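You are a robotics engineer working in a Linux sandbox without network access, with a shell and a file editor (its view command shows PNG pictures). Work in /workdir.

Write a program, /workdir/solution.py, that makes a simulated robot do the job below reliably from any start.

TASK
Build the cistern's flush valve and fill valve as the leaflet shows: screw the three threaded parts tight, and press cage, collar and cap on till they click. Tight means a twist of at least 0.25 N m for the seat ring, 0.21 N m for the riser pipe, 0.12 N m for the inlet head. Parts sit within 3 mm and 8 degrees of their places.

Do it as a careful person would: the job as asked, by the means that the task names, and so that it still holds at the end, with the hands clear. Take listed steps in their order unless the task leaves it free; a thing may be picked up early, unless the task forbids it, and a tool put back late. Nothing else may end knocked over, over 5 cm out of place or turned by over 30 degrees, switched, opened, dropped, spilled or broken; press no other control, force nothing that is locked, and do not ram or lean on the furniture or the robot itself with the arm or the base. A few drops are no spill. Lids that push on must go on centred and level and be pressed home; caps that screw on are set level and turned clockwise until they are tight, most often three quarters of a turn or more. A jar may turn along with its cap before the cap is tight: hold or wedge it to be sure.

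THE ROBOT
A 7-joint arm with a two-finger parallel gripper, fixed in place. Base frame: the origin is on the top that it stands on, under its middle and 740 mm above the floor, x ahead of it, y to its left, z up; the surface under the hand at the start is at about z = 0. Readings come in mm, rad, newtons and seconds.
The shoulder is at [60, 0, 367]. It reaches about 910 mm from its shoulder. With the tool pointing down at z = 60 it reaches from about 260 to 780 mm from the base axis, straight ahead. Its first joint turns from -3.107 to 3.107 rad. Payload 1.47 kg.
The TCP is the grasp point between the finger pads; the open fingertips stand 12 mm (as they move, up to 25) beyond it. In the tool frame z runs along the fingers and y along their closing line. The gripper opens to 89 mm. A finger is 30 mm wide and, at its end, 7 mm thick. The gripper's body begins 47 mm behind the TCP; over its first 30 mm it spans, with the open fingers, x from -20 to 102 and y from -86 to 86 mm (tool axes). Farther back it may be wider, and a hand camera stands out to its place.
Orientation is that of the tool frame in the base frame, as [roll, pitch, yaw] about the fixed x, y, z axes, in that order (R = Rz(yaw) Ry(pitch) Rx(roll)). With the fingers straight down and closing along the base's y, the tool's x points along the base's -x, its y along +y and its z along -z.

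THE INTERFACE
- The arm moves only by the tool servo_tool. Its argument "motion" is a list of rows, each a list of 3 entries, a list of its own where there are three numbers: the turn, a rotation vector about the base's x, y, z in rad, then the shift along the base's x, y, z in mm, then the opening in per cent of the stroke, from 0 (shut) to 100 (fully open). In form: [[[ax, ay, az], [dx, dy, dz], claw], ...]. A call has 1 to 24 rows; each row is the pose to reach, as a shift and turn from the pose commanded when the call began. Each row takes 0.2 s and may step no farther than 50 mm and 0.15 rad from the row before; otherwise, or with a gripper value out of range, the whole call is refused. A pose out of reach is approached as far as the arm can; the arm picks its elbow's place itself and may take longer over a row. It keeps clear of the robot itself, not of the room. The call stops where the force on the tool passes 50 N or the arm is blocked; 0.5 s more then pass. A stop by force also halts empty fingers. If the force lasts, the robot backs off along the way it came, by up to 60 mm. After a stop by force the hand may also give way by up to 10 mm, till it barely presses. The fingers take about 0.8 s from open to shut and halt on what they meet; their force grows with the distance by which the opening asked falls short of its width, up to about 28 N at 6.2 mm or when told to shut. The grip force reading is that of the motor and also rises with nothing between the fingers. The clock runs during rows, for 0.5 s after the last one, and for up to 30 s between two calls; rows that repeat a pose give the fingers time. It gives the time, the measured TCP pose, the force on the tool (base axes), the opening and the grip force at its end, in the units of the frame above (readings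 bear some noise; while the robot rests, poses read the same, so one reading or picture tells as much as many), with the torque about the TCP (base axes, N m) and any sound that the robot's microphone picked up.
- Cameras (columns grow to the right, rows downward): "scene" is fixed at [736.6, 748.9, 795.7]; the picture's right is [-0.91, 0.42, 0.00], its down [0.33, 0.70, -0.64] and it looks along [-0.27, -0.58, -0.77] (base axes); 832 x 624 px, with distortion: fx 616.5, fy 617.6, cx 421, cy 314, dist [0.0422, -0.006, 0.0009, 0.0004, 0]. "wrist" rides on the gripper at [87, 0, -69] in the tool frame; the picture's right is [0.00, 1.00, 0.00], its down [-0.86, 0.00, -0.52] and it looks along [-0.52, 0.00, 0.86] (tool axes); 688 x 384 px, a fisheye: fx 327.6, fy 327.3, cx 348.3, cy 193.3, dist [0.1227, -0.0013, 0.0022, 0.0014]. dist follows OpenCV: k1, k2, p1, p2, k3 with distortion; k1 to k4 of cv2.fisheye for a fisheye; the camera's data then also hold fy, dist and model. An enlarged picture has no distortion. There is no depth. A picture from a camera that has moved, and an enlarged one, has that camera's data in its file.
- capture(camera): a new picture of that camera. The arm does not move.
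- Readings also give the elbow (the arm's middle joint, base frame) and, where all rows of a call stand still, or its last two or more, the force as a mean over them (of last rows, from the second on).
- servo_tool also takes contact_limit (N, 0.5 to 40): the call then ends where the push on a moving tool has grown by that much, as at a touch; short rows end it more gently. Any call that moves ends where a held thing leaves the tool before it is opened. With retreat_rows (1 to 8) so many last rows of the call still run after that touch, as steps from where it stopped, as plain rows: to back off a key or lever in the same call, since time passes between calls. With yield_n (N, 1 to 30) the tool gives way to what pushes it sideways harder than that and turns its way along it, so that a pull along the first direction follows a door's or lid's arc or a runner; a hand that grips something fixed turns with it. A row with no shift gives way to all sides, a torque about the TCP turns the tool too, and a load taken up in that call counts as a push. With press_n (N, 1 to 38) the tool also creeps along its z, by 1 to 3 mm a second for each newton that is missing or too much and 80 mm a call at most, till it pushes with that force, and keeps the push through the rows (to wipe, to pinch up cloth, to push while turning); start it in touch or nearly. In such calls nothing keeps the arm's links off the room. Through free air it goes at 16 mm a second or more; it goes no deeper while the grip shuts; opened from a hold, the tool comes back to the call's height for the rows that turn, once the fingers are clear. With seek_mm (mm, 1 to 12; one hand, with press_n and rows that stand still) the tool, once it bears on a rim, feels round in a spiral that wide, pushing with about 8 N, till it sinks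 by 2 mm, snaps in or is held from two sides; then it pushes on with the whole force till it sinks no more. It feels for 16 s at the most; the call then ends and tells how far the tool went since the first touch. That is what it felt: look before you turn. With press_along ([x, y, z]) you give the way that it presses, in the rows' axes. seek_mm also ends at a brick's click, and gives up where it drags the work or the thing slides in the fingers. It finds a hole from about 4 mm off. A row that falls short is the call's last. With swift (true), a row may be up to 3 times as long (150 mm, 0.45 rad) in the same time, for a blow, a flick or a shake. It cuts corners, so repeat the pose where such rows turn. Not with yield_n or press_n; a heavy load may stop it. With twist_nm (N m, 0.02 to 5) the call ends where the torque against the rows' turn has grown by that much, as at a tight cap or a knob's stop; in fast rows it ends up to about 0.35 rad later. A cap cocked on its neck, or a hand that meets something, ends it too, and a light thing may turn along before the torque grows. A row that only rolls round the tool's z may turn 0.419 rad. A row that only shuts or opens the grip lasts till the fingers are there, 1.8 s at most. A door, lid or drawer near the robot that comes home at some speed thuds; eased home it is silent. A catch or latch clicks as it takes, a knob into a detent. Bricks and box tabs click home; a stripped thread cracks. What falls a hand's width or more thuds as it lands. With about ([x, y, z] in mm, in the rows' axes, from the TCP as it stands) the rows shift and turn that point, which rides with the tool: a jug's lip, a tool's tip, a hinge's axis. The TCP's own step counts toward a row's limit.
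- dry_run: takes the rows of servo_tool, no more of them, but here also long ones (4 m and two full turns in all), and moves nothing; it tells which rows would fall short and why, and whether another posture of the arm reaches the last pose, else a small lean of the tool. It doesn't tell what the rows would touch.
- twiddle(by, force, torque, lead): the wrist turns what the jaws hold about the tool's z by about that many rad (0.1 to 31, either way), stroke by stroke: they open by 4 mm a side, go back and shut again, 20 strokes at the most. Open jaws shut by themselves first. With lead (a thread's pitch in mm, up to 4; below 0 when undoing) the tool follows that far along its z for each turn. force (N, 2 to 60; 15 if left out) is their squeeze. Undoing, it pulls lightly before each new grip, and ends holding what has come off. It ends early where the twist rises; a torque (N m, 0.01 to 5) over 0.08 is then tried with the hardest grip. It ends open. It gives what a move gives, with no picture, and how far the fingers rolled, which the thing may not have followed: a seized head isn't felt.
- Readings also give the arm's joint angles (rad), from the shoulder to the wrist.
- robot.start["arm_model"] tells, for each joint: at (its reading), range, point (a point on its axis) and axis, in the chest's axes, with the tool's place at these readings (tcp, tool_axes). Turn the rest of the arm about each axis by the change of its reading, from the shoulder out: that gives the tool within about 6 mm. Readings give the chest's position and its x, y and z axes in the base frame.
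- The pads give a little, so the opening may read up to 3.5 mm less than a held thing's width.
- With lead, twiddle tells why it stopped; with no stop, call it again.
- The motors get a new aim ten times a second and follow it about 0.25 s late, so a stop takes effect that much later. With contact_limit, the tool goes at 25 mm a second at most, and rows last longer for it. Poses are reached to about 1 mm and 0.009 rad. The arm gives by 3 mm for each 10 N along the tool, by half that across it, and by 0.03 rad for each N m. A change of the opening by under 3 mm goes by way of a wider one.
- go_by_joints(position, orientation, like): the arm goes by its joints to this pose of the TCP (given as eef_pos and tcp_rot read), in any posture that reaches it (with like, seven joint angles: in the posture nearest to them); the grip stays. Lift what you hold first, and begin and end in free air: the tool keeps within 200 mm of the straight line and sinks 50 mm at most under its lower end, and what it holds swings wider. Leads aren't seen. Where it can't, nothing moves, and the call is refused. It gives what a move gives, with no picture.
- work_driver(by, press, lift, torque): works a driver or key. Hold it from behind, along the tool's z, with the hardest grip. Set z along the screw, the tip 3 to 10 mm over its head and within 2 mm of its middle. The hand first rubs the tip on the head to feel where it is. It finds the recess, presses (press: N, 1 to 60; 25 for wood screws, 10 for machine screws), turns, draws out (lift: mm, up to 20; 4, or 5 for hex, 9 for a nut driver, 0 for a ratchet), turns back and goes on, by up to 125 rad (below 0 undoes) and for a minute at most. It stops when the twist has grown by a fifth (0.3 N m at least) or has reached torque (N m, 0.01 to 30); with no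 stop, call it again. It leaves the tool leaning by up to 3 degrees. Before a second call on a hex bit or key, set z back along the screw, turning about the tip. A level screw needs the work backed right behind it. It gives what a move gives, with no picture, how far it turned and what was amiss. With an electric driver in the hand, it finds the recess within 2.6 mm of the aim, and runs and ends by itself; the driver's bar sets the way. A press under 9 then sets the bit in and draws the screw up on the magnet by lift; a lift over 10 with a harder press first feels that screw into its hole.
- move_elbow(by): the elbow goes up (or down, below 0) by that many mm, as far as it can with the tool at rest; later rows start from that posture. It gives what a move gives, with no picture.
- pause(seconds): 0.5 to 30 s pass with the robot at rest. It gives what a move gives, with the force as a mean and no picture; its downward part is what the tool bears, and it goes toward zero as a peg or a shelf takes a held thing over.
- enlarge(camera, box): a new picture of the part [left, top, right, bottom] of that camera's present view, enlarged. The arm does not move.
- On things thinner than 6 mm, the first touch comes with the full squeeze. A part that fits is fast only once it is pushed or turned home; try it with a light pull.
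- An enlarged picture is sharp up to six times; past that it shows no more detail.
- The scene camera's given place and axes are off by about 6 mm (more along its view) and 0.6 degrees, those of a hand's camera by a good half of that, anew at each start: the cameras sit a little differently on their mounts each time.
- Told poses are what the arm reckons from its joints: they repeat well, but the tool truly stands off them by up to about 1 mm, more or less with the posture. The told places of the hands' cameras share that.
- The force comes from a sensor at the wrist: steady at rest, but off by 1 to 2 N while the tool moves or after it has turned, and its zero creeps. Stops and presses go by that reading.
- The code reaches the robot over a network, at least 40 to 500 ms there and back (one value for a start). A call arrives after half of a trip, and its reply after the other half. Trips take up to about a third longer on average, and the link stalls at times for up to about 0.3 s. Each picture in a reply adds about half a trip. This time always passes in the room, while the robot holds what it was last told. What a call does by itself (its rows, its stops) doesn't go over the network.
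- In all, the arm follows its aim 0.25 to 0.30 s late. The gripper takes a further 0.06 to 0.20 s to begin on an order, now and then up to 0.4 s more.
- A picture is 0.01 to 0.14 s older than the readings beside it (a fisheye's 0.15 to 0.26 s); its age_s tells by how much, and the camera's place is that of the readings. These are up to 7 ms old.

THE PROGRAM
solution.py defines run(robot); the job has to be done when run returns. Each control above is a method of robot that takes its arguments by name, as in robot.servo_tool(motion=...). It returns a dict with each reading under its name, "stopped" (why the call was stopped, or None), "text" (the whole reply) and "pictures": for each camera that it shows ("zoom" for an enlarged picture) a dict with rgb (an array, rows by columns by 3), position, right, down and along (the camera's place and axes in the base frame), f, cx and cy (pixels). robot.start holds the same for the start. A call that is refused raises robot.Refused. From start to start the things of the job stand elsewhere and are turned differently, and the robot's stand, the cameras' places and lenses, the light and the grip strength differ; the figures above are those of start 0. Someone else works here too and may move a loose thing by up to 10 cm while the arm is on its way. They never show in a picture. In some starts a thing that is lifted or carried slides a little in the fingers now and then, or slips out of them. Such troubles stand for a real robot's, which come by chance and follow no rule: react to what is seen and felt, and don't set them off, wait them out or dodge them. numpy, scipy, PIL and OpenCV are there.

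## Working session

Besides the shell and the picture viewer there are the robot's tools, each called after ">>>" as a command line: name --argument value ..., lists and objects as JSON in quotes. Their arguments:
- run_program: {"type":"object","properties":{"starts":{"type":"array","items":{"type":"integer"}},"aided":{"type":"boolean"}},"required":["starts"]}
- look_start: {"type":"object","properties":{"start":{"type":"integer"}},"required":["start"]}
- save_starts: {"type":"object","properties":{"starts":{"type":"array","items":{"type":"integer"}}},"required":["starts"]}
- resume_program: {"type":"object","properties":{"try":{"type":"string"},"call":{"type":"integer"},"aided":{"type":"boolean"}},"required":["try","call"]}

Start 0 reads:
clock: 0.0
eef_pos: [531.4, -53.2, 257.3]
tcp_rot: [-3.142, 0.002, 3.14]
ft_force: [0.0, 0.0, 0.0]
wrist_torque: [0.0, 0.0, 0.0]
opening: 88.8
grasp_force: 0.1
joint angles: [1.696, -0.763, -1.585, 2.077, -0.834, 1.203, -2.658]
elbow: [137.9, -195.0, 579.2]
chest position: [-0.2, 0.0, 367.0]
chest axes: [[1.0, -0.0002, 0.0], [0.0002, 1.0, 0.0], [0.0, 0.0, 1.0]]
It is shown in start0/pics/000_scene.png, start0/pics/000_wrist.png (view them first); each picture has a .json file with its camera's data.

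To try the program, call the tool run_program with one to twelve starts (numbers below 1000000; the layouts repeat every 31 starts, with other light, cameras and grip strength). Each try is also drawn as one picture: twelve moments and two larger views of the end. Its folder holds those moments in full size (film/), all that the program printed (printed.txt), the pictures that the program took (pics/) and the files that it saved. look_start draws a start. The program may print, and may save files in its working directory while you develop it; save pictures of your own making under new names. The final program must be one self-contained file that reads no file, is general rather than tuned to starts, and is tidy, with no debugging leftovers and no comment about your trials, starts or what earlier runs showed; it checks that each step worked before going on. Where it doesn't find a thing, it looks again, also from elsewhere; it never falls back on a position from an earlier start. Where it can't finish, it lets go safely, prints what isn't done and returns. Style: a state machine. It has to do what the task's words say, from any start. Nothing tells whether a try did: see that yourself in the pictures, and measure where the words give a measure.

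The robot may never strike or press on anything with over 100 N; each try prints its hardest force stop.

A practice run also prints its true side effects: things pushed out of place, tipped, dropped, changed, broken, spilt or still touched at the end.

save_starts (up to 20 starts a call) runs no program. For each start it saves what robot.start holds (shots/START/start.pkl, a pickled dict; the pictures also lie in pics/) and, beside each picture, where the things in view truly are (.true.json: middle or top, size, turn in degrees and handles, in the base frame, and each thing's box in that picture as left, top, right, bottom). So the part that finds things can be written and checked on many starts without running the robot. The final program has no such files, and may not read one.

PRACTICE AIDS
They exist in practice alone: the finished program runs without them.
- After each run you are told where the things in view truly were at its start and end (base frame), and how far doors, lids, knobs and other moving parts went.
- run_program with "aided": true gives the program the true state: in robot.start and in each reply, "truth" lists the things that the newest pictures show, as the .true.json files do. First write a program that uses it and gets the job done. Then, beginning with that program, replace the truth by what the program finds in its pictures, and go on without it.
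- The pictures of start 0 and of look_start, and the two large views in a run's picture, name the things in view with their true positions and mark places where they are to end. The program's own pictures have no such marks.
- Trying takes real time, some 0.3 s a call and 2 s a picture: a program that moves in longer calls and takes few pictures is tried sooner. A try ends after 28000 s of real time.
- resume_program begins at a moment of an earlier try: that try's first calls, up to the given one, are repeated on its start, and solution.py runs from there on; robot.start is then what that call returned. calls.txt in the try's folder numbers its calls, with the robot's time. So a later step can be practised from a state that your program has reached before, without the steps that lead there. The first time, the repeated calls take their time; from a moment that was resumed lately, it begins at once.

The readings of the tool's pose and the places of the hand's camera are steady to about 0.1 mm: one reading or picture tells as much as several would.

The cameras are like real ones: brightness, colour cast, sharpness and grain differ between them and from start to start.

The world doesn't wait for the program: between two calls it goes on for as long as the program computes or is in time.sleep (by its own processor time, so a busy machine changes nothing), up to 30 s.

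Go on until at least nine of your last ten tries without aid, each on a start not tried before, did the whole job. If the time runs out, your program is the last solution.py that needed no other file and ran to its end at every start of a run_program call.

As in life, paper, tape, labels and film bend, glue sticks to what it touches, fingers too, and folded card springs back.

```bash
cd /workdir && ls -laR . | head -50 && cat start0/pics/*.json
```

```text
.:
total 16
drwxr-xr-x  4 agent agent 4096 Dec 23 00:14 .
drwxr-xr-x 22 root  root  4096 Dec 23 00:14 ..
drwxr-xr-x  2 agent agent 4096 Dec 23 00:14 pics
drwxr-xr-x  3 agent agent 4096 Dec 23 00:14 start0

./pics:
total 8
drwxr-xr-x 2 agent agent 4096 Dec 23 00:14 .
drwxr-xr-x 4 agent agent 4096 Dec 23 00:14 ..

./start0:
total 12
drwxr-xr-x 3 agent agent 4096 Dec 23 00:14 .
drwxr-xr-x 4 agent agent 4096 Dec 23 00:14 ..
drwxr-xr-x 2 agent agent 4096 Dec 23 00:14 pics

./start0/pics:
total 1124
drwxr-xr-x 2 agent agent   4096 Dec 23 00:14 .
drwxr-xr-x 3 agent agent   4096 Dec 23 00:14 ..
-rw-r--r-- 1 agent agent    272 Jan  1  1970 000_scene.json
-rw-r--r-- 1 agent agent 781741 Jan  1  1970 000_scene.png
-rw-r--r-- 1 agent agent    270 Jan  1  1970 000_wrist.json
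-rw-r--r-- 1 agent agent 348757 Jan  1  1970 000_wrist.png
{"position": [736.6, 748.9, 795.7], "right": [-0.9056, 0.4241, 0.0], "down": [0.3255, 0.6952, -0.6409], "along": [-0.2718, -0.5804, -0.7676], "f": 616.5, "cx": 421.0, "cy": 314.0, "fy": 617.6, "dist": [0.0422, -0.006, 0.0009, 0.0004, 0], "model": "radial", "age_s": 0.122}{"position": [444.4, -52.6, 327.5], "right": [0.0013, 1.0, -0.0003], "down": [0.8559, -0.0009, 0.5171], "along": [0.5171, -0.0009, -0.8559], "f": 327.6, "cx": 348.3, "cy": 193.3, "fy": 327.3, "dist": [0.1227, -0.0013, 0.0022, 0.0014], "model": "fisheye", "age_s": 0.232}
```

View /workdir/start0/pics/000_scene.png

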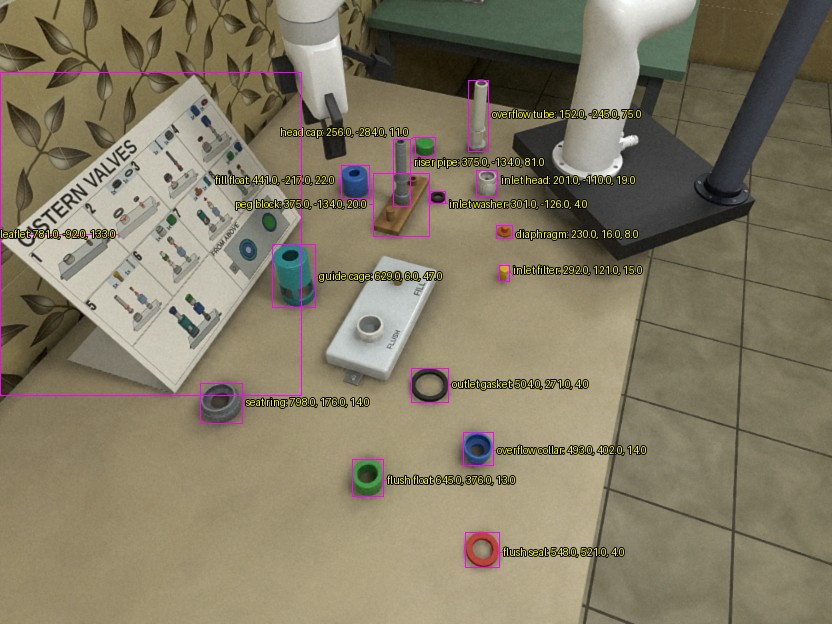

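View /workdir/start0/pics/000_wrist.png

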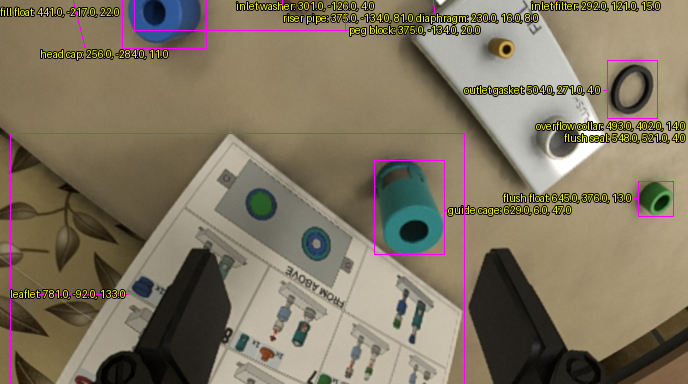

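>>> save_starts --starts '[0,1,2,3,4,5,6,7,8,9,10,11,12,13,14,15,16,17,18,19]'

```text
shots/0: start.pkl, pics/000_scene.true.json, pics/000_wrist.true.json
shots/1: start.pkl, pics/000_scene.true.json, pics/000_wrist.true.json
shots/2: start.pkl, pics/000_scene.true.json, pics/000_wrist.true.json
shots/3: start.pkl, pics/000_scene.true.json, pics/000_wrist.true.json
shots/4: start.pkl, pics/000_scene.true.json, pics/000_wrist.true.json
shots/5: start.pkl, pics/000_scene.true.json, pics/000_wrist.true.json
shots/6: start.pkl, pics/000_scene.true.json, pics/000_wrist.true.json
shots/7: start.pkl, pics/000_scene.true.json, pics/000_wrist.true.json
shots/8: start.pkl, pics/000_scene.true.json, pics/000_wrist.true.json
shots/9: start.pkl, pics/000_scene.true.json, pics/000_wrist.true.json
shots/10: start.pkl, pics/000_scene.true.json, pics/000_wrist.true.json
shots/11: start.pkl, pics/000_scene.true.json, pics/000_wrist.true.json
shots/12: start.pkl, pics/000_scene.true.json, pics/000_wrist.true.json
shots/13: start.pkl, pics/000_scene.true.json, pics/000_wrist.true.json
shots/14: start.pkl, pics/000_scene.true.json, pics/000_wrist.true.json
shots/15: start.pkl, pics/000_scene.true.json, pics/000_wrist.true.json
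shots/16: start.pkl, pics/000_scene.true.json, pics/000_wrist.true.json
shots/17: start.pkl, pics/000_scene.true.json, pics/000_wrist.true.json
shots/18: start.pkl, pics/000_scene.true.json, pics/000_wrist.true.json
shots/19: start.pkl, pics/000_scene.true.json, pics/000_wrist.true.json
```

>>> save_starts --starts '[20,21,22,23,24,25,26,27,28,29,30]'

```text
shots/20: start.pkl, pics/000_scene.true.json, pics/000_wrist.true.json
shots/21: start.pkl, pics/000_scene.true.json, pics/000_wrist.true.json
shots/22: start.pkl, pics/000_scene.true.json, pics/000_wrist.true.json
shots/23: start.pkl, pics/000_scene.true.json, pics/000_wrist.true.json
shots/24: start.pkl, pics/000_scene.true.json, pics/000_wrist.true.json
shots/25: start.pkl, pics/000_scene.true.json, pics/000_wrist.true.json
shots/26: start.pkl, pics/000_scene.true.json, pics/000_wrist.true.json
shots/27: start.pkl, pics/000_scene.true.json, pics/000_wrist.true.json
shots/28: start.pkl, pics/000_scene.true.json, pics/000_wrist.true.json
shots/29: start.pkl, pics/000_scene.true.json, pics/000_wrist.true.json
shots/30: start.pkl, pics/000_scene.true.json, pics/000_wrist.true.json
```

```bash
cd /workdir && ls shots/0 shots/0/pics && python3 -c "
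import json,pickle
d=json.load(open('shots/0/pics/000_scene.true.json'))
print(type(d))
for t in (d if isinstance(d,list) else d.items()): print(t)
s=pickle.load(open('shots/0/start.pkl','rb'))
for k,v in s.items():
    if k=='pictures':
        for c,p in v.items():
            print(c,{a:(b if a!='rgb' else b.shape) for a,b in p.items()})
    else: print(k,v)
"; nproc; free -g; python3 -V; python3 -c "import cv2,scipy,numpy;print(cv2.__version__,scipy.__version__,numpy.__version__)"; pip list 2>/dev/null
```

```text
shots/0:
pics
start.pkl

shots/0/pics:
000_scene.json
000_scene.png
000_scene.true.json
000_wrist.json
000_wrist.png
000_wrist.true.json
<class 'dict'>
('time_s', 0.0)
('things', [{'name': 'outlet gasket', 'centre': [504.0, 271.0, 4.0], 'size': [56.0, 56.0, 8.0], 'yaw': -15.0, 'tilt': 0, 'foot_top_z': [0.0, 8.0], 'box': [411, 368, 448, 402]}, {'name': 'flush seal', 'centre': [548.0, 521.0, 4.0], 'size': [40.0, 40.0, 7.0], 'yaw': 44.0, 'tilt': 0, 'foot_top_z': [0.0, 7.0], 'box': [465, 532, 499, 567]}, {'name': 'overflow tube', 'centre': [152.0, -245.0, 75.0], 'size': [37.0, 37.0, 150.0], 'yaw': -55.0, 'tilt': 0, 'foot_top_z': [0.0, 150.0], 'box': [468, 80, 488, 151]}, {'name': 'flush float', 'centre': [645.0, 376.0, 13.0], 'size': [40.0, 40.0, 26.0], 'yaw': 165.0, 'tilt': 0, 'foot_top_z': [0.0, 26.0], 'box': [352, 459, 383, 496]}, {'name': 'inlet washer', 'centre': [301.0, -126.0, 4.0], 'size': [29.0, 29.0, 8.0], 'yaw': 35.0, 'tilt': 0, 'foot_top_z': [0.0, 8.0], 'box': [430, 191, 445, 203]}, {'name': 'fill float', 'centre': [441.0, -217.0, 22.0], 'size': [50.0, 50.0, 44.0], 'yaw': -117.0, 'tilt': 0, 'foot_top_z': [0.0, 44.0], 'box': [341, 165, 369, 198]}, {'name': 'inlet filter', 'centre': [292.0, 121.0, 15.0], 'size': [17.0, 17.0, 29.0], 'yaw': -26.0, 'tilt':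 0, 'foot_top_z': [0.0, 29.0], 'box': [499, 265, 509, 281]}, {'name': 'diaphragm', 'centre': [230.0, 16.0, 8.0], 'size': [27.0, 27.0, 16.0], 'yaw': 120.0, 'tilt': 0, 'foot_top_z': [0.0, 16.0], 'box': [496, 225, 512, 238]}, {'name': 'seat ring', 'centre': [798.0, 176.0, 14.0], 'size': [55.0, 55.0, 28.0], 'yaw': 74.0, 'tilt': 0, 'foot_top_z': [0.0, 28.0], 'box': [200, 383, 242, 423]}, {'name': 'guide cage', 'centre': [629.0, 6.0, 47.0], 'size': [56.0, 56.0, 93.0], 'yaw': -64.0, 'tilt': 0, 'foot_top_z': [0.0, 93.0], 'box': [272, 244, 315, 307]}, {'name': 'overflow collar', 'centre': [493.0, 402.0, 14.0], 'size': [39.0, 39.0, 28.0], 'yaw': -123.0, 'tilt': 0, 'foot_top_z': [0.0, 28.0], 'box': [463, 432, 493, 465]}, {'name': 'riser pipe', 'centre': [375.0, -134.0, 81.0], 'size': [29.0, 29.0, 134.0], 'yaw': -135.0, 'tilt': 0, 'foot_top_z': [14.0, 148.0], 'box': [393, 139, 410, 206]}, {'name': 'inlet head', 'centre': [201.0, -110.0, 19.0], 'size': [37.0, 37.0, 37.0], 'yaw': 116.0, 'tilt': 0, 'foot_top_z': [0.0, 37.0], 'box': [476, 170, 497, 196]}, {'name': 'head cap', 'centre': [256.0, -284.0, 11.0], 'size': [40.0, 40.0, 21.0], 'yaw': -161.0, 'tilt': 0, 'foot_top_z': [0.0, 21.0], 'box': [415, 137, 435, 156]}, {'name': 'leaflet', 'centre': [781.0, -92.0, 133.0], 'size': [420.0, 193.0, 265.0], 'yaw': -134.0, 'tilt': 0, 'foot_top_z': [0.0, 265.0], 'box': [0, 72, 301, 395]}, {'name': 'peg block', 'centre': [375.0, -134.0, 20.0], 'size': [170.0, 52.0, 40.0], 'yaw': -135.0, 'tilt': 0, 'foot_top_z': [0.0, 40.0], 'box': [373, 173, 429, 236]}])
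stopped None
text clock: 0.0
eef_pos: [531.4, -53.2, 257.3]
tcp_rot: [-3.142, 0.002, 3.14]
ft_force: [0.0, 0.0, 0.0]
wrist_torque: [0.0, 0.0, 0.0]
opening: 88.8
grasp_force: 0.1
joint angles: [1.696, -0.763, -1.585, 2.077, -0.834, 1.203, -2.658]
elbow: [137.9, -195.0, 579.2]
chest position: [-0.2, 0.0, 367.0]
chest axes: [[1.0, -0.0002, 0.0], [0.0002, 1.0, 0.0], [0.0, 0.0, 1.0]]
clock 0.0
eef_pos [531.4, -53.2, 257.3]
tcp_rot [-3.142, 0.002, 3.14]
ft_force [0.0, 0.0, 0.0]
wrist_torque [0.0, 0.0, 0.0]
opening 88.8
grasp_force 0.1
joint angles [1.696, -0.763, -1.585, 2.077, -0.834, 1.203, -2.658]
elbow [137.9, -195.0, 579.2]
chest position [-0.2, 0.0, 367.0]
chest axes [[1.0, -0.0002, 0.0], [0.0002, 1.0, 0.0], [0.0, 0.0, 1.0]]
scene {'position': array([736.6, 748.9, 795.7]), 'right': array([-0.9056,  0.4241,  0.    ]), 'down': array([ 0.3255,  0.6952, -0.6409]), 'along': array([-0.2718, -0.5804, -0.7676]), 'f': 616.5, 'cx': 421.0, 'cy': 314.0, 'fy': 617.6, 'dist': array([ 0.0422, -0.006 ,  0.0009,  0.0004,  0.    ]), 'model': 'radial', 'age_s': 0.122, 'rgb': (624, 832, 3)}
wrist {'position': array([444.4, -52.6, 327.5]), 'right': array([ 1.3e-03,  1.0e+00, -3.0e-04]), 'down': array([ 0.8559, -0.0009,  0.5171]), 'along': array([ 0.5171, -0.0009, -0.8559]), 'f': 327.6, 'cx': 348.3, 'cy': 193.3, 'fy': 327.3, 'dist': array([ 0.1227, -0.0013,  0.0022,  0.0014]), 'model': 'fisheye', 'age_s': 0.232, 'rgb': (384, 688, 3)}
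arm_model {'at': [1.69681, -0.76184, -1.58493, 2.07712, -0.83357, 1.20236, -2.65726], 'range': [[-3.05433, 3.05433], [-2.02458, 2.05949], [-3.05433, 3.05433], [-0.05236, 3.15905], [-3.05433, 3.05433], [-1.65806, 3.10669], [-3.05433, 3.05433]], 'point': [[60.0, 0.0, 0.0], [60.0, 0.0, 0.0], [85.4, -200.6, 212.0], [137.6, -194.6, 211.5], [463.9, -88.3, 137.1], [463.9, -88.3, 137.1], [531.3, -53.0, 40.2]], 'axis': [[0.0, 0.0, 1.0], [-0.9921, -0.1257, 0.0], [0.0868, -0.6848, 0.7235], [-0.077, 0.7195, 0.6902], [0.8266, 0.4332, -0.3594], [-0.4645, 0.8856, -0.0009], [0.0012, -0.0004, -1.0]], 'slides': [False, False, False, False, False, False, False], 'tcp': [531.5, -53.1, -109.6], 'tool_axes': [[-1.0, 0.0012, -0.0012], [0.0012, 1.0, -0.0004], [0.0012, -0.0004, -1.0]]}
2
               total        used        free      shared  buff/cache   available
Mem:               3           0           3           0           0           3
Swap:              0           0           0
Python 3.13.15
4.12.0 1.16.1 2.3.5
```

```bash
cd /workdir && cat > solution.py <<'EOF'
def run(robot):
    for box in ([0,70,310,400],[0,150,170,300],[130,70,300,220],[60,250,230,400],[150,170,310,320],[310,240,450,400],[360,70,510,240],[190,230,340,430],[340,420,510,580],[410,120,530,290]):
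        r=robot.enlarge(camera="scene",box=box)
        print(r['text'])
        print({k:(v if k!='rgb' else v.shape) for k,v in r['pictures']['zoom'].items()})
EOF
```

```text
(no output)
```

>>> run_program --starts '[0]' --aided true

```text
start 0: the program ran to its end; ended at 1 s after 10 calls; force stops 0; side effects: none; picture: runs/003_start0/film.png
truly, at the start (base frame, mm): outlet gasket middle [504.0, 271.0, 4.0], turned -15.0 degrees; flush seal middle [548.0, 521.0, 4.0], turned 44.0 degrees; overflow tube middle [152.0, -245.0, 75.0], turned -55.0 degrees; flush float middle [645.0, 376.0, 13.0], turned 165.0 degrees; inlet washer middle [301.0, -126.0, 4.0], turned 35.0 degrees; fill float middle [441.0, -217.0, 22.0], turned -117.0 degrees; inlet filter middle [292.0, 121.0, 15.0], turned -26.0 degrees; diaphragm middle [230.0, 16.0, 8.0], turned 120.0 degrees; seat ring middle [798.0, 176.0, 14.0], turned 74.0 degrees; guide cage middle [629.0, 6.0, 47.0], turned -64.0 degrees; overflow collar middle [493.0, 402.0, 14.0], turned -123.0 degrees; riser pipe middle [375.0, -134.0, 81.0], turned -135.0 degrees; inlet head middle [201.0, -110.0, 19.0], turned 116.0 degrees; head cap middle [256.0, -284.0, 11.0], turned -161.0 degrees; leaflet middle [781.0, -92.0, 133.0], turned -134.0 degrees; peg block middle [375.0, -134.0, 20.0], turned -135.0 degrees
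truly, at the end (base frame, mm): outlet gasket middle [504.0, 271.0, 4.0], turned -15.0 degrees; flush seal middle [548.0, 521.0, 4.0], turned 44.0 degrees; overflow tube middle [152.0, -245.0, 75.0], turned -55.0 degrees; flush float middle [645.0, 376.0, 13.0], turned 165.0 degrees; inlet washer middle [301.0, -126.0, 4.0], turned 35.0 degrees; fill float middle [441.0, -217.0, 22.0], turned -117.0 degrees; inlet filter middle [292.0, 121.0, 15.0], turned -26.0 degrees; diaphragm middle [230.0, 16.0, 8.0], turned 120.0 degrees; seat ring middle [798.0, 176.0, 14.0], turned 74.0 degrees; guide cage middle [629.0, 6.0, 47.0], turned -64.0 degrees; overflow collar middle [493.0, 402.0, 14.0], turned -123.0 degrees; riser pipe middle [375.0, -134.0, 81.0], turned -135.0 degrees; inlet head middle [201.0, -110.0, 19.0], turned 116.0 degrees; head cap middle [256.0, -284.0, 11.0], turned -161.0 degrees; leaflet middle [781.0, -92.0, 133.0], turned -134.0 degrees; peg block middle [375.0, -134.0, 20.0], turned -135.0 degrees
5804, -0.7676]), 'f': 2604.4, 'cx': 1760.0, 'cy': 686.0, 'age_s': 0.094, 'rgb': (627, 832, 3)}
4.21 times; it has an f, cx and cy of its own
{'position': array([736.6, 748.9, 795.7]), 'right': array([-0.9056,  0.4241,  0.    ]), 'down': array([ 0.3255,  0.6952, -0.6409]), 'along': array([-0.2718, -0.5804, -0.7676]), 'f': 2597.4, 'cx': 1276.5, 'cy': 1019.3, 'age_s': 0.091, 'rgb': (627, 832, 3)}
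4.21 times; it has an f, cx and cy of its own
{'position': array([736.6, 748.9, 795.7]), 'right': array([-0.9056,  0.4241,  0.    ]), 'down': array([ 0.3255,  0.6952, -0.6409]), 'along': array([-0.2718, -0.5804, -0.7676]), 'f': 2593.2, 'cx': 1565.3, 'cy': 267.8, 'age_s': 0.077, 'rgb': (627, 832, 3)}
4.20 times; it has an f, cx and cy of its own
{'position': array([736.6, 748.9, 795.7]), 'right': array([-0.9056,  0.4241,  0.    ]), 'down': array([ 0.3255,  0.6952, -0.6409]), 'along': array([-0.2718, -0.5804, -0.7676]), 'f': 2590.4, 'cx': 1213.6, 'cy': 602.2, 'age_s': 0.083, 'rgb': (627, 832, 3)}
3.93 times; it has an f, cx and cy of its own
{'position': array([736.6, 748.9, 795.7]), 'right': array([-0.9056,  0.4241,  0.    ]), 'down': array([ 0.3255,  0.6952, -0.6409]), 'along': array([-0.2718, -0.5804, -0.7676]), 'f': 2422.6, 'cx': 576.8, 'cy': 290.2, 'age_s': 0.079, 'rgb': (627, 832, 3)}
3.72 times; it has an f, cx and cy of its own
{'position': array([736.6, 748.9, 795.7]), 'right': array([-0.9056,  0.4241,  0.    ]), 'down': array([ 0.3255,  0.6952, -0.6409]), 'along': array([-0.2718, -0.5804, -0.7676]), 'f': 2294.8, 'cx': 364.0, 'cy': 901.7, 'age_s': 0.076, 'rgb': (627, 832, 3)}
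3.15 times; it has an f, cx and cy of its own
{'position': array([736.6, 748.9, 795.7]), 'right': array([-0.9056,  0.4241,  0.    ]), 'down': array([ 0.3255,  0.6952, -0.6409]), 'along': array([-0.2718, -0.5804, -0.7676]), 'f': 1940.5, 'cx': 904.8, 'cy': 263.7, 'age_s': 0.082, 'rgb': (627, 832, 3)}
3.98 times; it has an f, cx and cy of its own
{'position': array([736.6, 748.9, 795.7]), 'right': array([-0.9056,  0.4241,  0.    ]), 'down': array([ 0.3255,  0.6952, -0.6409]), 'along': array([-0.2718, -0.5804, -0.7676]), 'f': 2452.2, 'cx': 400.1, 'cy': -419.9, 'age_s': 0.088, 'rgb': (627, 832, 3)}
3.71 times; it has an f, cx and cy of its own
{'position': array([736.6, 748.9, 795.7]), 'right': array([-0.9056,  0.4241,  0.    ]), 'down': array([ 0.3255,  0.6952, -0.6409]), 'along': array([-0.2718, -0.5804, -0.7676]), 'f': 2287.2, 'cx': 234.5, 'cy': 716.0, 'age_s': 0.084, 'rgb': (627, 832, 3)}
```

```bash
cd /workdir && ls runs/003_start0 runs/003_start0/pics; cat runs/003_start0/calls.txt; python3 -c "
from PIL import Image
import glob
fs=sorted(glob.glob('runs/003_start0/pics/*zoom*.png'))
print(fs)
"
```

```text
runs/003_start0:
calls.txt
film
film.png
pics
printed.txt
solution.py

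runs/003_start0/pics:
000_scene.json
000_scene.png
000_wrist.json
000_wrist.png
001_zoom.json
001_zoom.png
002_zoom.json
002_zoom.png
003_zoom.json
003_zoom.png
004_zoom.json
004_zoom.png
005_zoom.json
005_zoom.png
006_zoom.json
006_zoom.png
007_zoom.json
007_zoom.png
008_zoom.json
008_zoom.png
009_zoom.json
009_zoom.png
010_zoom.json
010_zoom.png
1 0.1 s enlarge
2 0.2 s enlarge
3 0.4 s enlarge
4 0.5 s enlarge
5 0.6 s enlarge
6 0.8 s enlarge
7 0.9 s enlarge
8 1.0 s enlarge
9 1.2 s enlarge
10 1.3 s enlarge
['runs/003_start0/pics/001_zoom.png', 'runs/003_start0/pics/002_zoom.png', 'runs/003_start0/pics/003_zoom.png', 'runs/003_start0/pics/004_zoom.png', 'runs/003_start0/pics/005_zoom.png', 'runs/003_start0/pics/006_zoom.png', 'runs/003_start0/pics/007_zoom.png', 'runs/003_start0/pics/008_zoom.png', 'runs/003_start0/pics/009_zoom.png', 'runs/003_start0/pics/010_zoom.png']
```

View /workdir/runs/003_start0/pics/001_zoom.png

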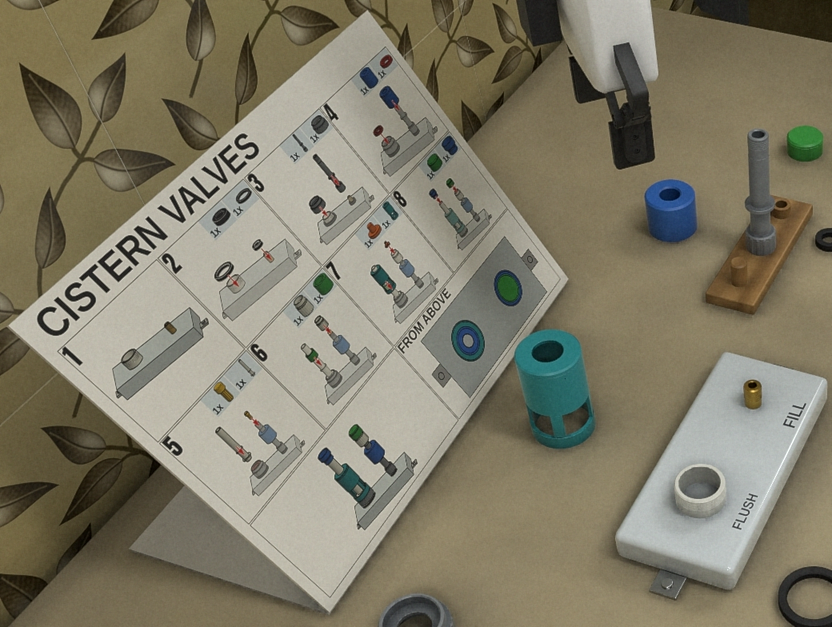

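View /workdir/runs/003_start0/pics/006_zoom.png

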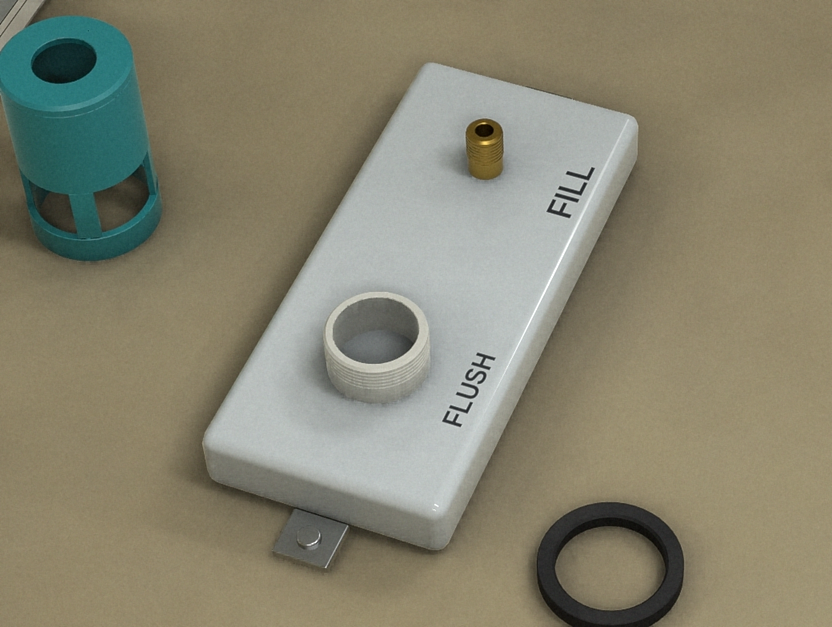

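View /workdir/runs/003_start0/pics/007_zoom.png

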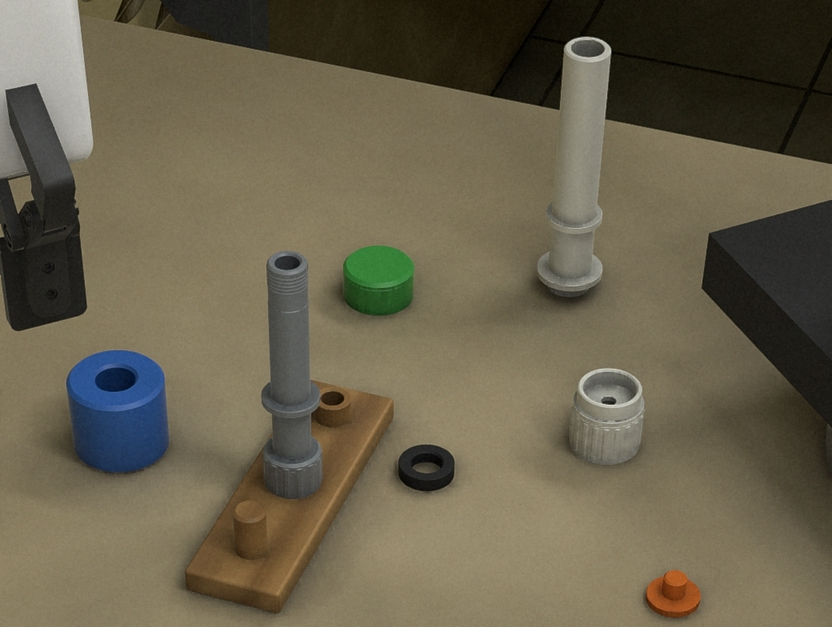

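```bash
cd /workdir && mkdir -p v && python3 -c "
from PIL import Image
for k in range(0,2):
    im=Image.new('RGB',(4*520,4*390))
    for i in range(16):
        s=k*16+i
        if s>30: break
        im.paste(Image.open(f'shots/{s}/pics/000_scene.png').resize((520,390),Image.LANCZOS),((i%4)*520,(i//4)*390))
    im.save(f'v/all{k}.jpg',quality=90)
import json,pickle,numpy as np
names=None
for s in range(31):
    d=json.load(open(f'shots/{s}/pics/000_scene.true.json'))['things']
    p=pickle.load(open(f'shots/{s}/start.pkl','rb'))
    print(s,len(d),p['eef_pos'],p['tcp_rot'],p['pictures']['scene']['position'],p['pictures']['scene']['f'],p['joint angles'])
import collections
sz=collections.defaultdict(list)
for s in range(31):
    d=json.load(open(f'shots/{s}/pics/000_scene.true.json'))['things']
    for t in d: sz[t['name']].append(t['size']+t['foot_top_z']+[np.hypot(*t['centre'][:2]),np.degrees(np.arctan2(t['centre'][1],t['centre'][0])),t['tilt']])
for k,v in sz.items():
    v=np.array(v); print(k,len(v),v.min(0).round(),v.max(0).round())
"
```

```text
0 16 [531.4, -53.2, 257.3] [-3.142, 0.002, 3.14] [736.6 748.9 795.7] 616.5 [1.696, -0.763, -1.585, 2.077, -0.834, 1.203, -2.658]
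1 14 [412.7, 219.3, 344.6] [3.142, 0.0, 3.141] [603.7 812.5 731.6] 724.3 [0.895, -0.202, -0.316, 2.194, -0.068, 1.141, -2.527]
2 16 [455.2, -85.7, 316.9] [3.141, 0.0, -3.141] [ 635.2 1199.   802.8] 829.8 [-1.761, -0.942, 1.199, 2.218, 0.864, 1.45, 2.227]
3 14 [435.5, 277.8, 319.5] [3.141, 0.0, 3.142] [501.8 985.3 762.3] 824.1 [0.51, 0.0, 0.127, 2.063, 0.0, 1.079, -2.505]
4 16 [488.1, -216.3, 265.6] [-3.141, 0.0, 3.14] [520.6 896.8 827.7] 730.4 [-0.424, 0.101, -0.045, 2.103, 0.005, 0.937, 2.67]
5 14 [352.5, 311.8, 321.1] [3.141, -0.001, -3.141] [713.8 734.  712.5] 650.2 [0.689, -0.133, 0.122, 2.203, 0.019, 1.07, -2.34]
6 15 [367.4, 103.5, 349.0] [3.142, 0.002, -3.141] [-37.4 601.  792. ] 720.7 [1.241, -0.733, -0.73, 2.433, -0.478, 1.326, -2.365]
7 16 [459.0, 59.5, 304.1] [3.141, 0.0, 3.14] [ 387.4 1398.4  853.4] 829.8 [1.525, -0.648, -1.196, 2.276, -0.642, 1.215, -2.473]
8 16 [444.9, -25.9, 366.5] [3.138, 0.002, -3.142] [350.1 874.9 821.5] 651.3 [1.351, -0.85, -1.049, 2.183, -0.71, 1.494, -2.581]
9 16 [390.4, -28.6, 354.1] [-3.141, 0.0, 3.141] [711.5 612.6 855.1] 652.6 [0.862, -0.716, -0.754, 2.398, -0.48, 1.339, -2.775]
10 16 [424.9, -183.5, 306.0] [-3.141, 0.0, -3.141] [472.3 962.  808.6] 823.2 [-0.752, -0.185, 0.274, 2.295, 0.059, 1.026, 2.628]
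11 16 [365.7, 139.7, 287.4] [-3.141, 0.0, 3.142] [ 726.  1226.3  879.4] 829.8 [1.073, -0.499, -0.6, 2.55, -0.319, 1.038, -2.443]
12 16 [443.7, -133.3, 326.4] [-3.141, 0.0, -3.14] [ 544.6  873.5 1260.6] 829.8 [-1.861, -0.888, 1.189, 2.197, 0.813, 1.436, 2.14]
13 16 [356.2, -210.4, 274.7] [-3.142, 0.0, -3.141] [501.3 928.5 706.8] 785.0 [-0.895, -0.304, 0.269, 2.499, 0.098, 0.939, 2.443]
14 16 [371.0, -239.0, 315.9] [3.14, -0.002, 3.14] [769.4 649.6 849.7] 641.1 [-0.887, -0.25, 0.216, 2.328, 0.061, 1.061, 2.438]
15 16 [461.1, -37.9, 286.1] [-3.14, 0.0, -3.141] [350.  617.5 963.5] 829.8 [1.3, -0.641, -1.239, 2.307, -0.663, 1.166, -2.707]
16 16 [390.6, -24.9, 359.6] [-3.142, -0.002, 3.141] [ 495.4 1017.4  671.7] 597.0 [0.873, -0.716, -0.745, 2.384, -0.473, 1.354, -2.766]
17 16 [421.7, 164.2, 302.0] [3.141, 0.0, 3.141] [-319.4  870.   763.9] 803.7 [1.328, -0.325, -0.843, 2.334, -0.279, 1.045, -2.489]
18 14 [462.9, 15.1, 273.6] [-3.141, 0.002, 3.141] [855.6  20.6 834.4] 599.1 [1.426, -0.595, -1.264, 2.332, -0.642, 1.103, -2.599]
19 16 [404.6, 133.3, 275.6] [3.142, 0.0, -3.14] [ 771.2  929.8 1111.2] 829.8 [1.299, -0.429, -0.878, 2.463, -0.391, 0.998, -2.456]
20 14 [459.6, 52.2, 300.3] [-3.14, 0.0, -3.14] [1113.    85.4  810. ] 683.7 [1.508, -0.644, -1.203, 2.285, -0.646, 1.203, -2.491]
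21 14 [402.4, 208.3, 361.6] [-3.141, 0.002, 3.14] [607.3 847.2 862. ] 716.9 [0.991, -0.274, -0.401, 2.201, -0.115, 1.196, -2.496]
22 15 [433.3, -162.7, 324.3] [-3.142, 0.0, 3.14] [551.6 864.9 751.7] 673.5 [-1.026, -0.243, 0.576, 2.262, 0.148, 1.087, 2.609]
23 16 [497.9, -193.1, 286.2] [-3.141, 0.0, 3.142] [ 416.9  651.3 1006.1] 689.6 [-0.218, 0.073, -0.202, 2.077, 0.017, 0.993, 2.714]
24 16 [442.6, -136.4, 333.2] [3.142, 0.0, -3.141] [427.7 736.4 921.4] 711.1 [-1.866, -0.881, 1.176, 2.185, 0.801, 1.445, 2.138]
25 15 [240.0, 354.3, 284.4] [3.142, 0.002, -3.142] [664.2 881.9 803. ] 608.1 [0.97, -0.19, 0.126, 2.372, 0.028, 0.958, -2.063]
26 16 [478.1, 49.0, 364.9] [-3.141, 0.002, -3.141] [445.8 790.8 847. ] 653.3 [1.559, -0.648, -1.159, 2.093, -0.599, 1.381, -2.525]
27 14 [347.5, 333.5, 280.6] [-3.142, 0.0, 3.14] [566.2 747.  880.1] 639.5 [0.761, -0.044, 0.098, 2.231, 0.005, 0.955, -2.285]
28 16 [135.8, -390.4, 357.1] [3.142, 0.0, 3.14] [936.5  97.2 854.6] 612.2 [-1.463, -0.26, 0.077, 2.224, 0.021, 1.178, 1.745]
29 16 [461.4, -41.3, 336.5] [-3.142, 0.0, -3.14] [374.  653.4 886.5] 790.9 [1.421, 1.066, -1.995, 2.166, 0.925, 1.599, 2.274]
30 16 [281.5, -283.9, 319.8] [-3.141, -0.002, -3.14] [1116.3  500.7  985. ] 829.8 [-1.012, -0.363, 0.096, 2.423, 0.038, 1.08, 2.201]
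outlet gasket 31 [ 56.  56.   8.   0.   8. 388. -62.   0.] [ 56.  56.   8.   0.   8. 844.  73.   0.]
flush seal 31 [ 40.  40.   7.   0.   7. 218. -28.   0.] [ 40.  40.   7.   0.   7. 828.  62.   0.]
overflow tube 31 [ 37.  37. 150. -13.  37. 230. -67.   0.] [ 37.  37. 150.   0. 150. 627.  39.  93.]
flush float 31 [ 40.  40.  26.   0.  26. 276. -29.   0.] [ 40.  40.  26.   0.  26. 849.  46.   0.]
inlet washer 31 [ 29.  29.   8.   0.   8. 180. -66.   0.] [ 29.  29.   8.   0.   8. 667.  39.   0.]
fill float 31 [ 50.  50.  44.   0.  44. 177. -81.   0.] [ 50.  50.  44.   0.  44. 604.  72.   0.]
inlet filter 31 [ 17.  17.  29.  -6.  20. 226. -75.   0.] [ 17.  17.  29.  14.  43. 588.  38.  82.]
diaphragm 31 [  27.   27.   16.    0.   16.  195. -112.    0.] [ 27.  27.  16.   0.  16. 675.  51.   0.]
seat ring 31 [ 55.  55.  28.   0.  28. 328. -30.   0.] [ 55.  55.  28.   0.  28. 866.  87.   0.]
guide cage 31 [ 56.  56.  93.   0.  93. 293. -31.   0.] [ 56.  56.  93.   0.  93. 881.  87.   0.]
overflow collar 31 [ 39.  39.  28.   0.  28. 196. -27.   0.] [ 39.  39.  28.   0.  28. 882. 104.   0.]
riser pipe 31 [ 29.  29. 134.  14. 148. 226. -96.   0.] [ 29.  29. 134.  14. 148. 695.  33.   0.]
inlet head 31 [ 37.  37.  37.   0.  37. 219. -62.   0.] [ 37.  37.  37.   0.  37. 719.  48.   0.]
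head cap 30 [ 40.  40.  21.   0.  21. 193. -92.   0.] [ 40.  40.  21.   0.  21. 498.  33.   0.]
leaflet 23 [420. 193. 265.   0. 265. 588. -63.   0.] [420. 193. 265.   0. 265. 786.  35.   0.]
peg block 23 [170.  52.  40.   0.  40. 226. -96.   0.] [170.  52.  40.   0.  40. 435.  18.   0.]
```

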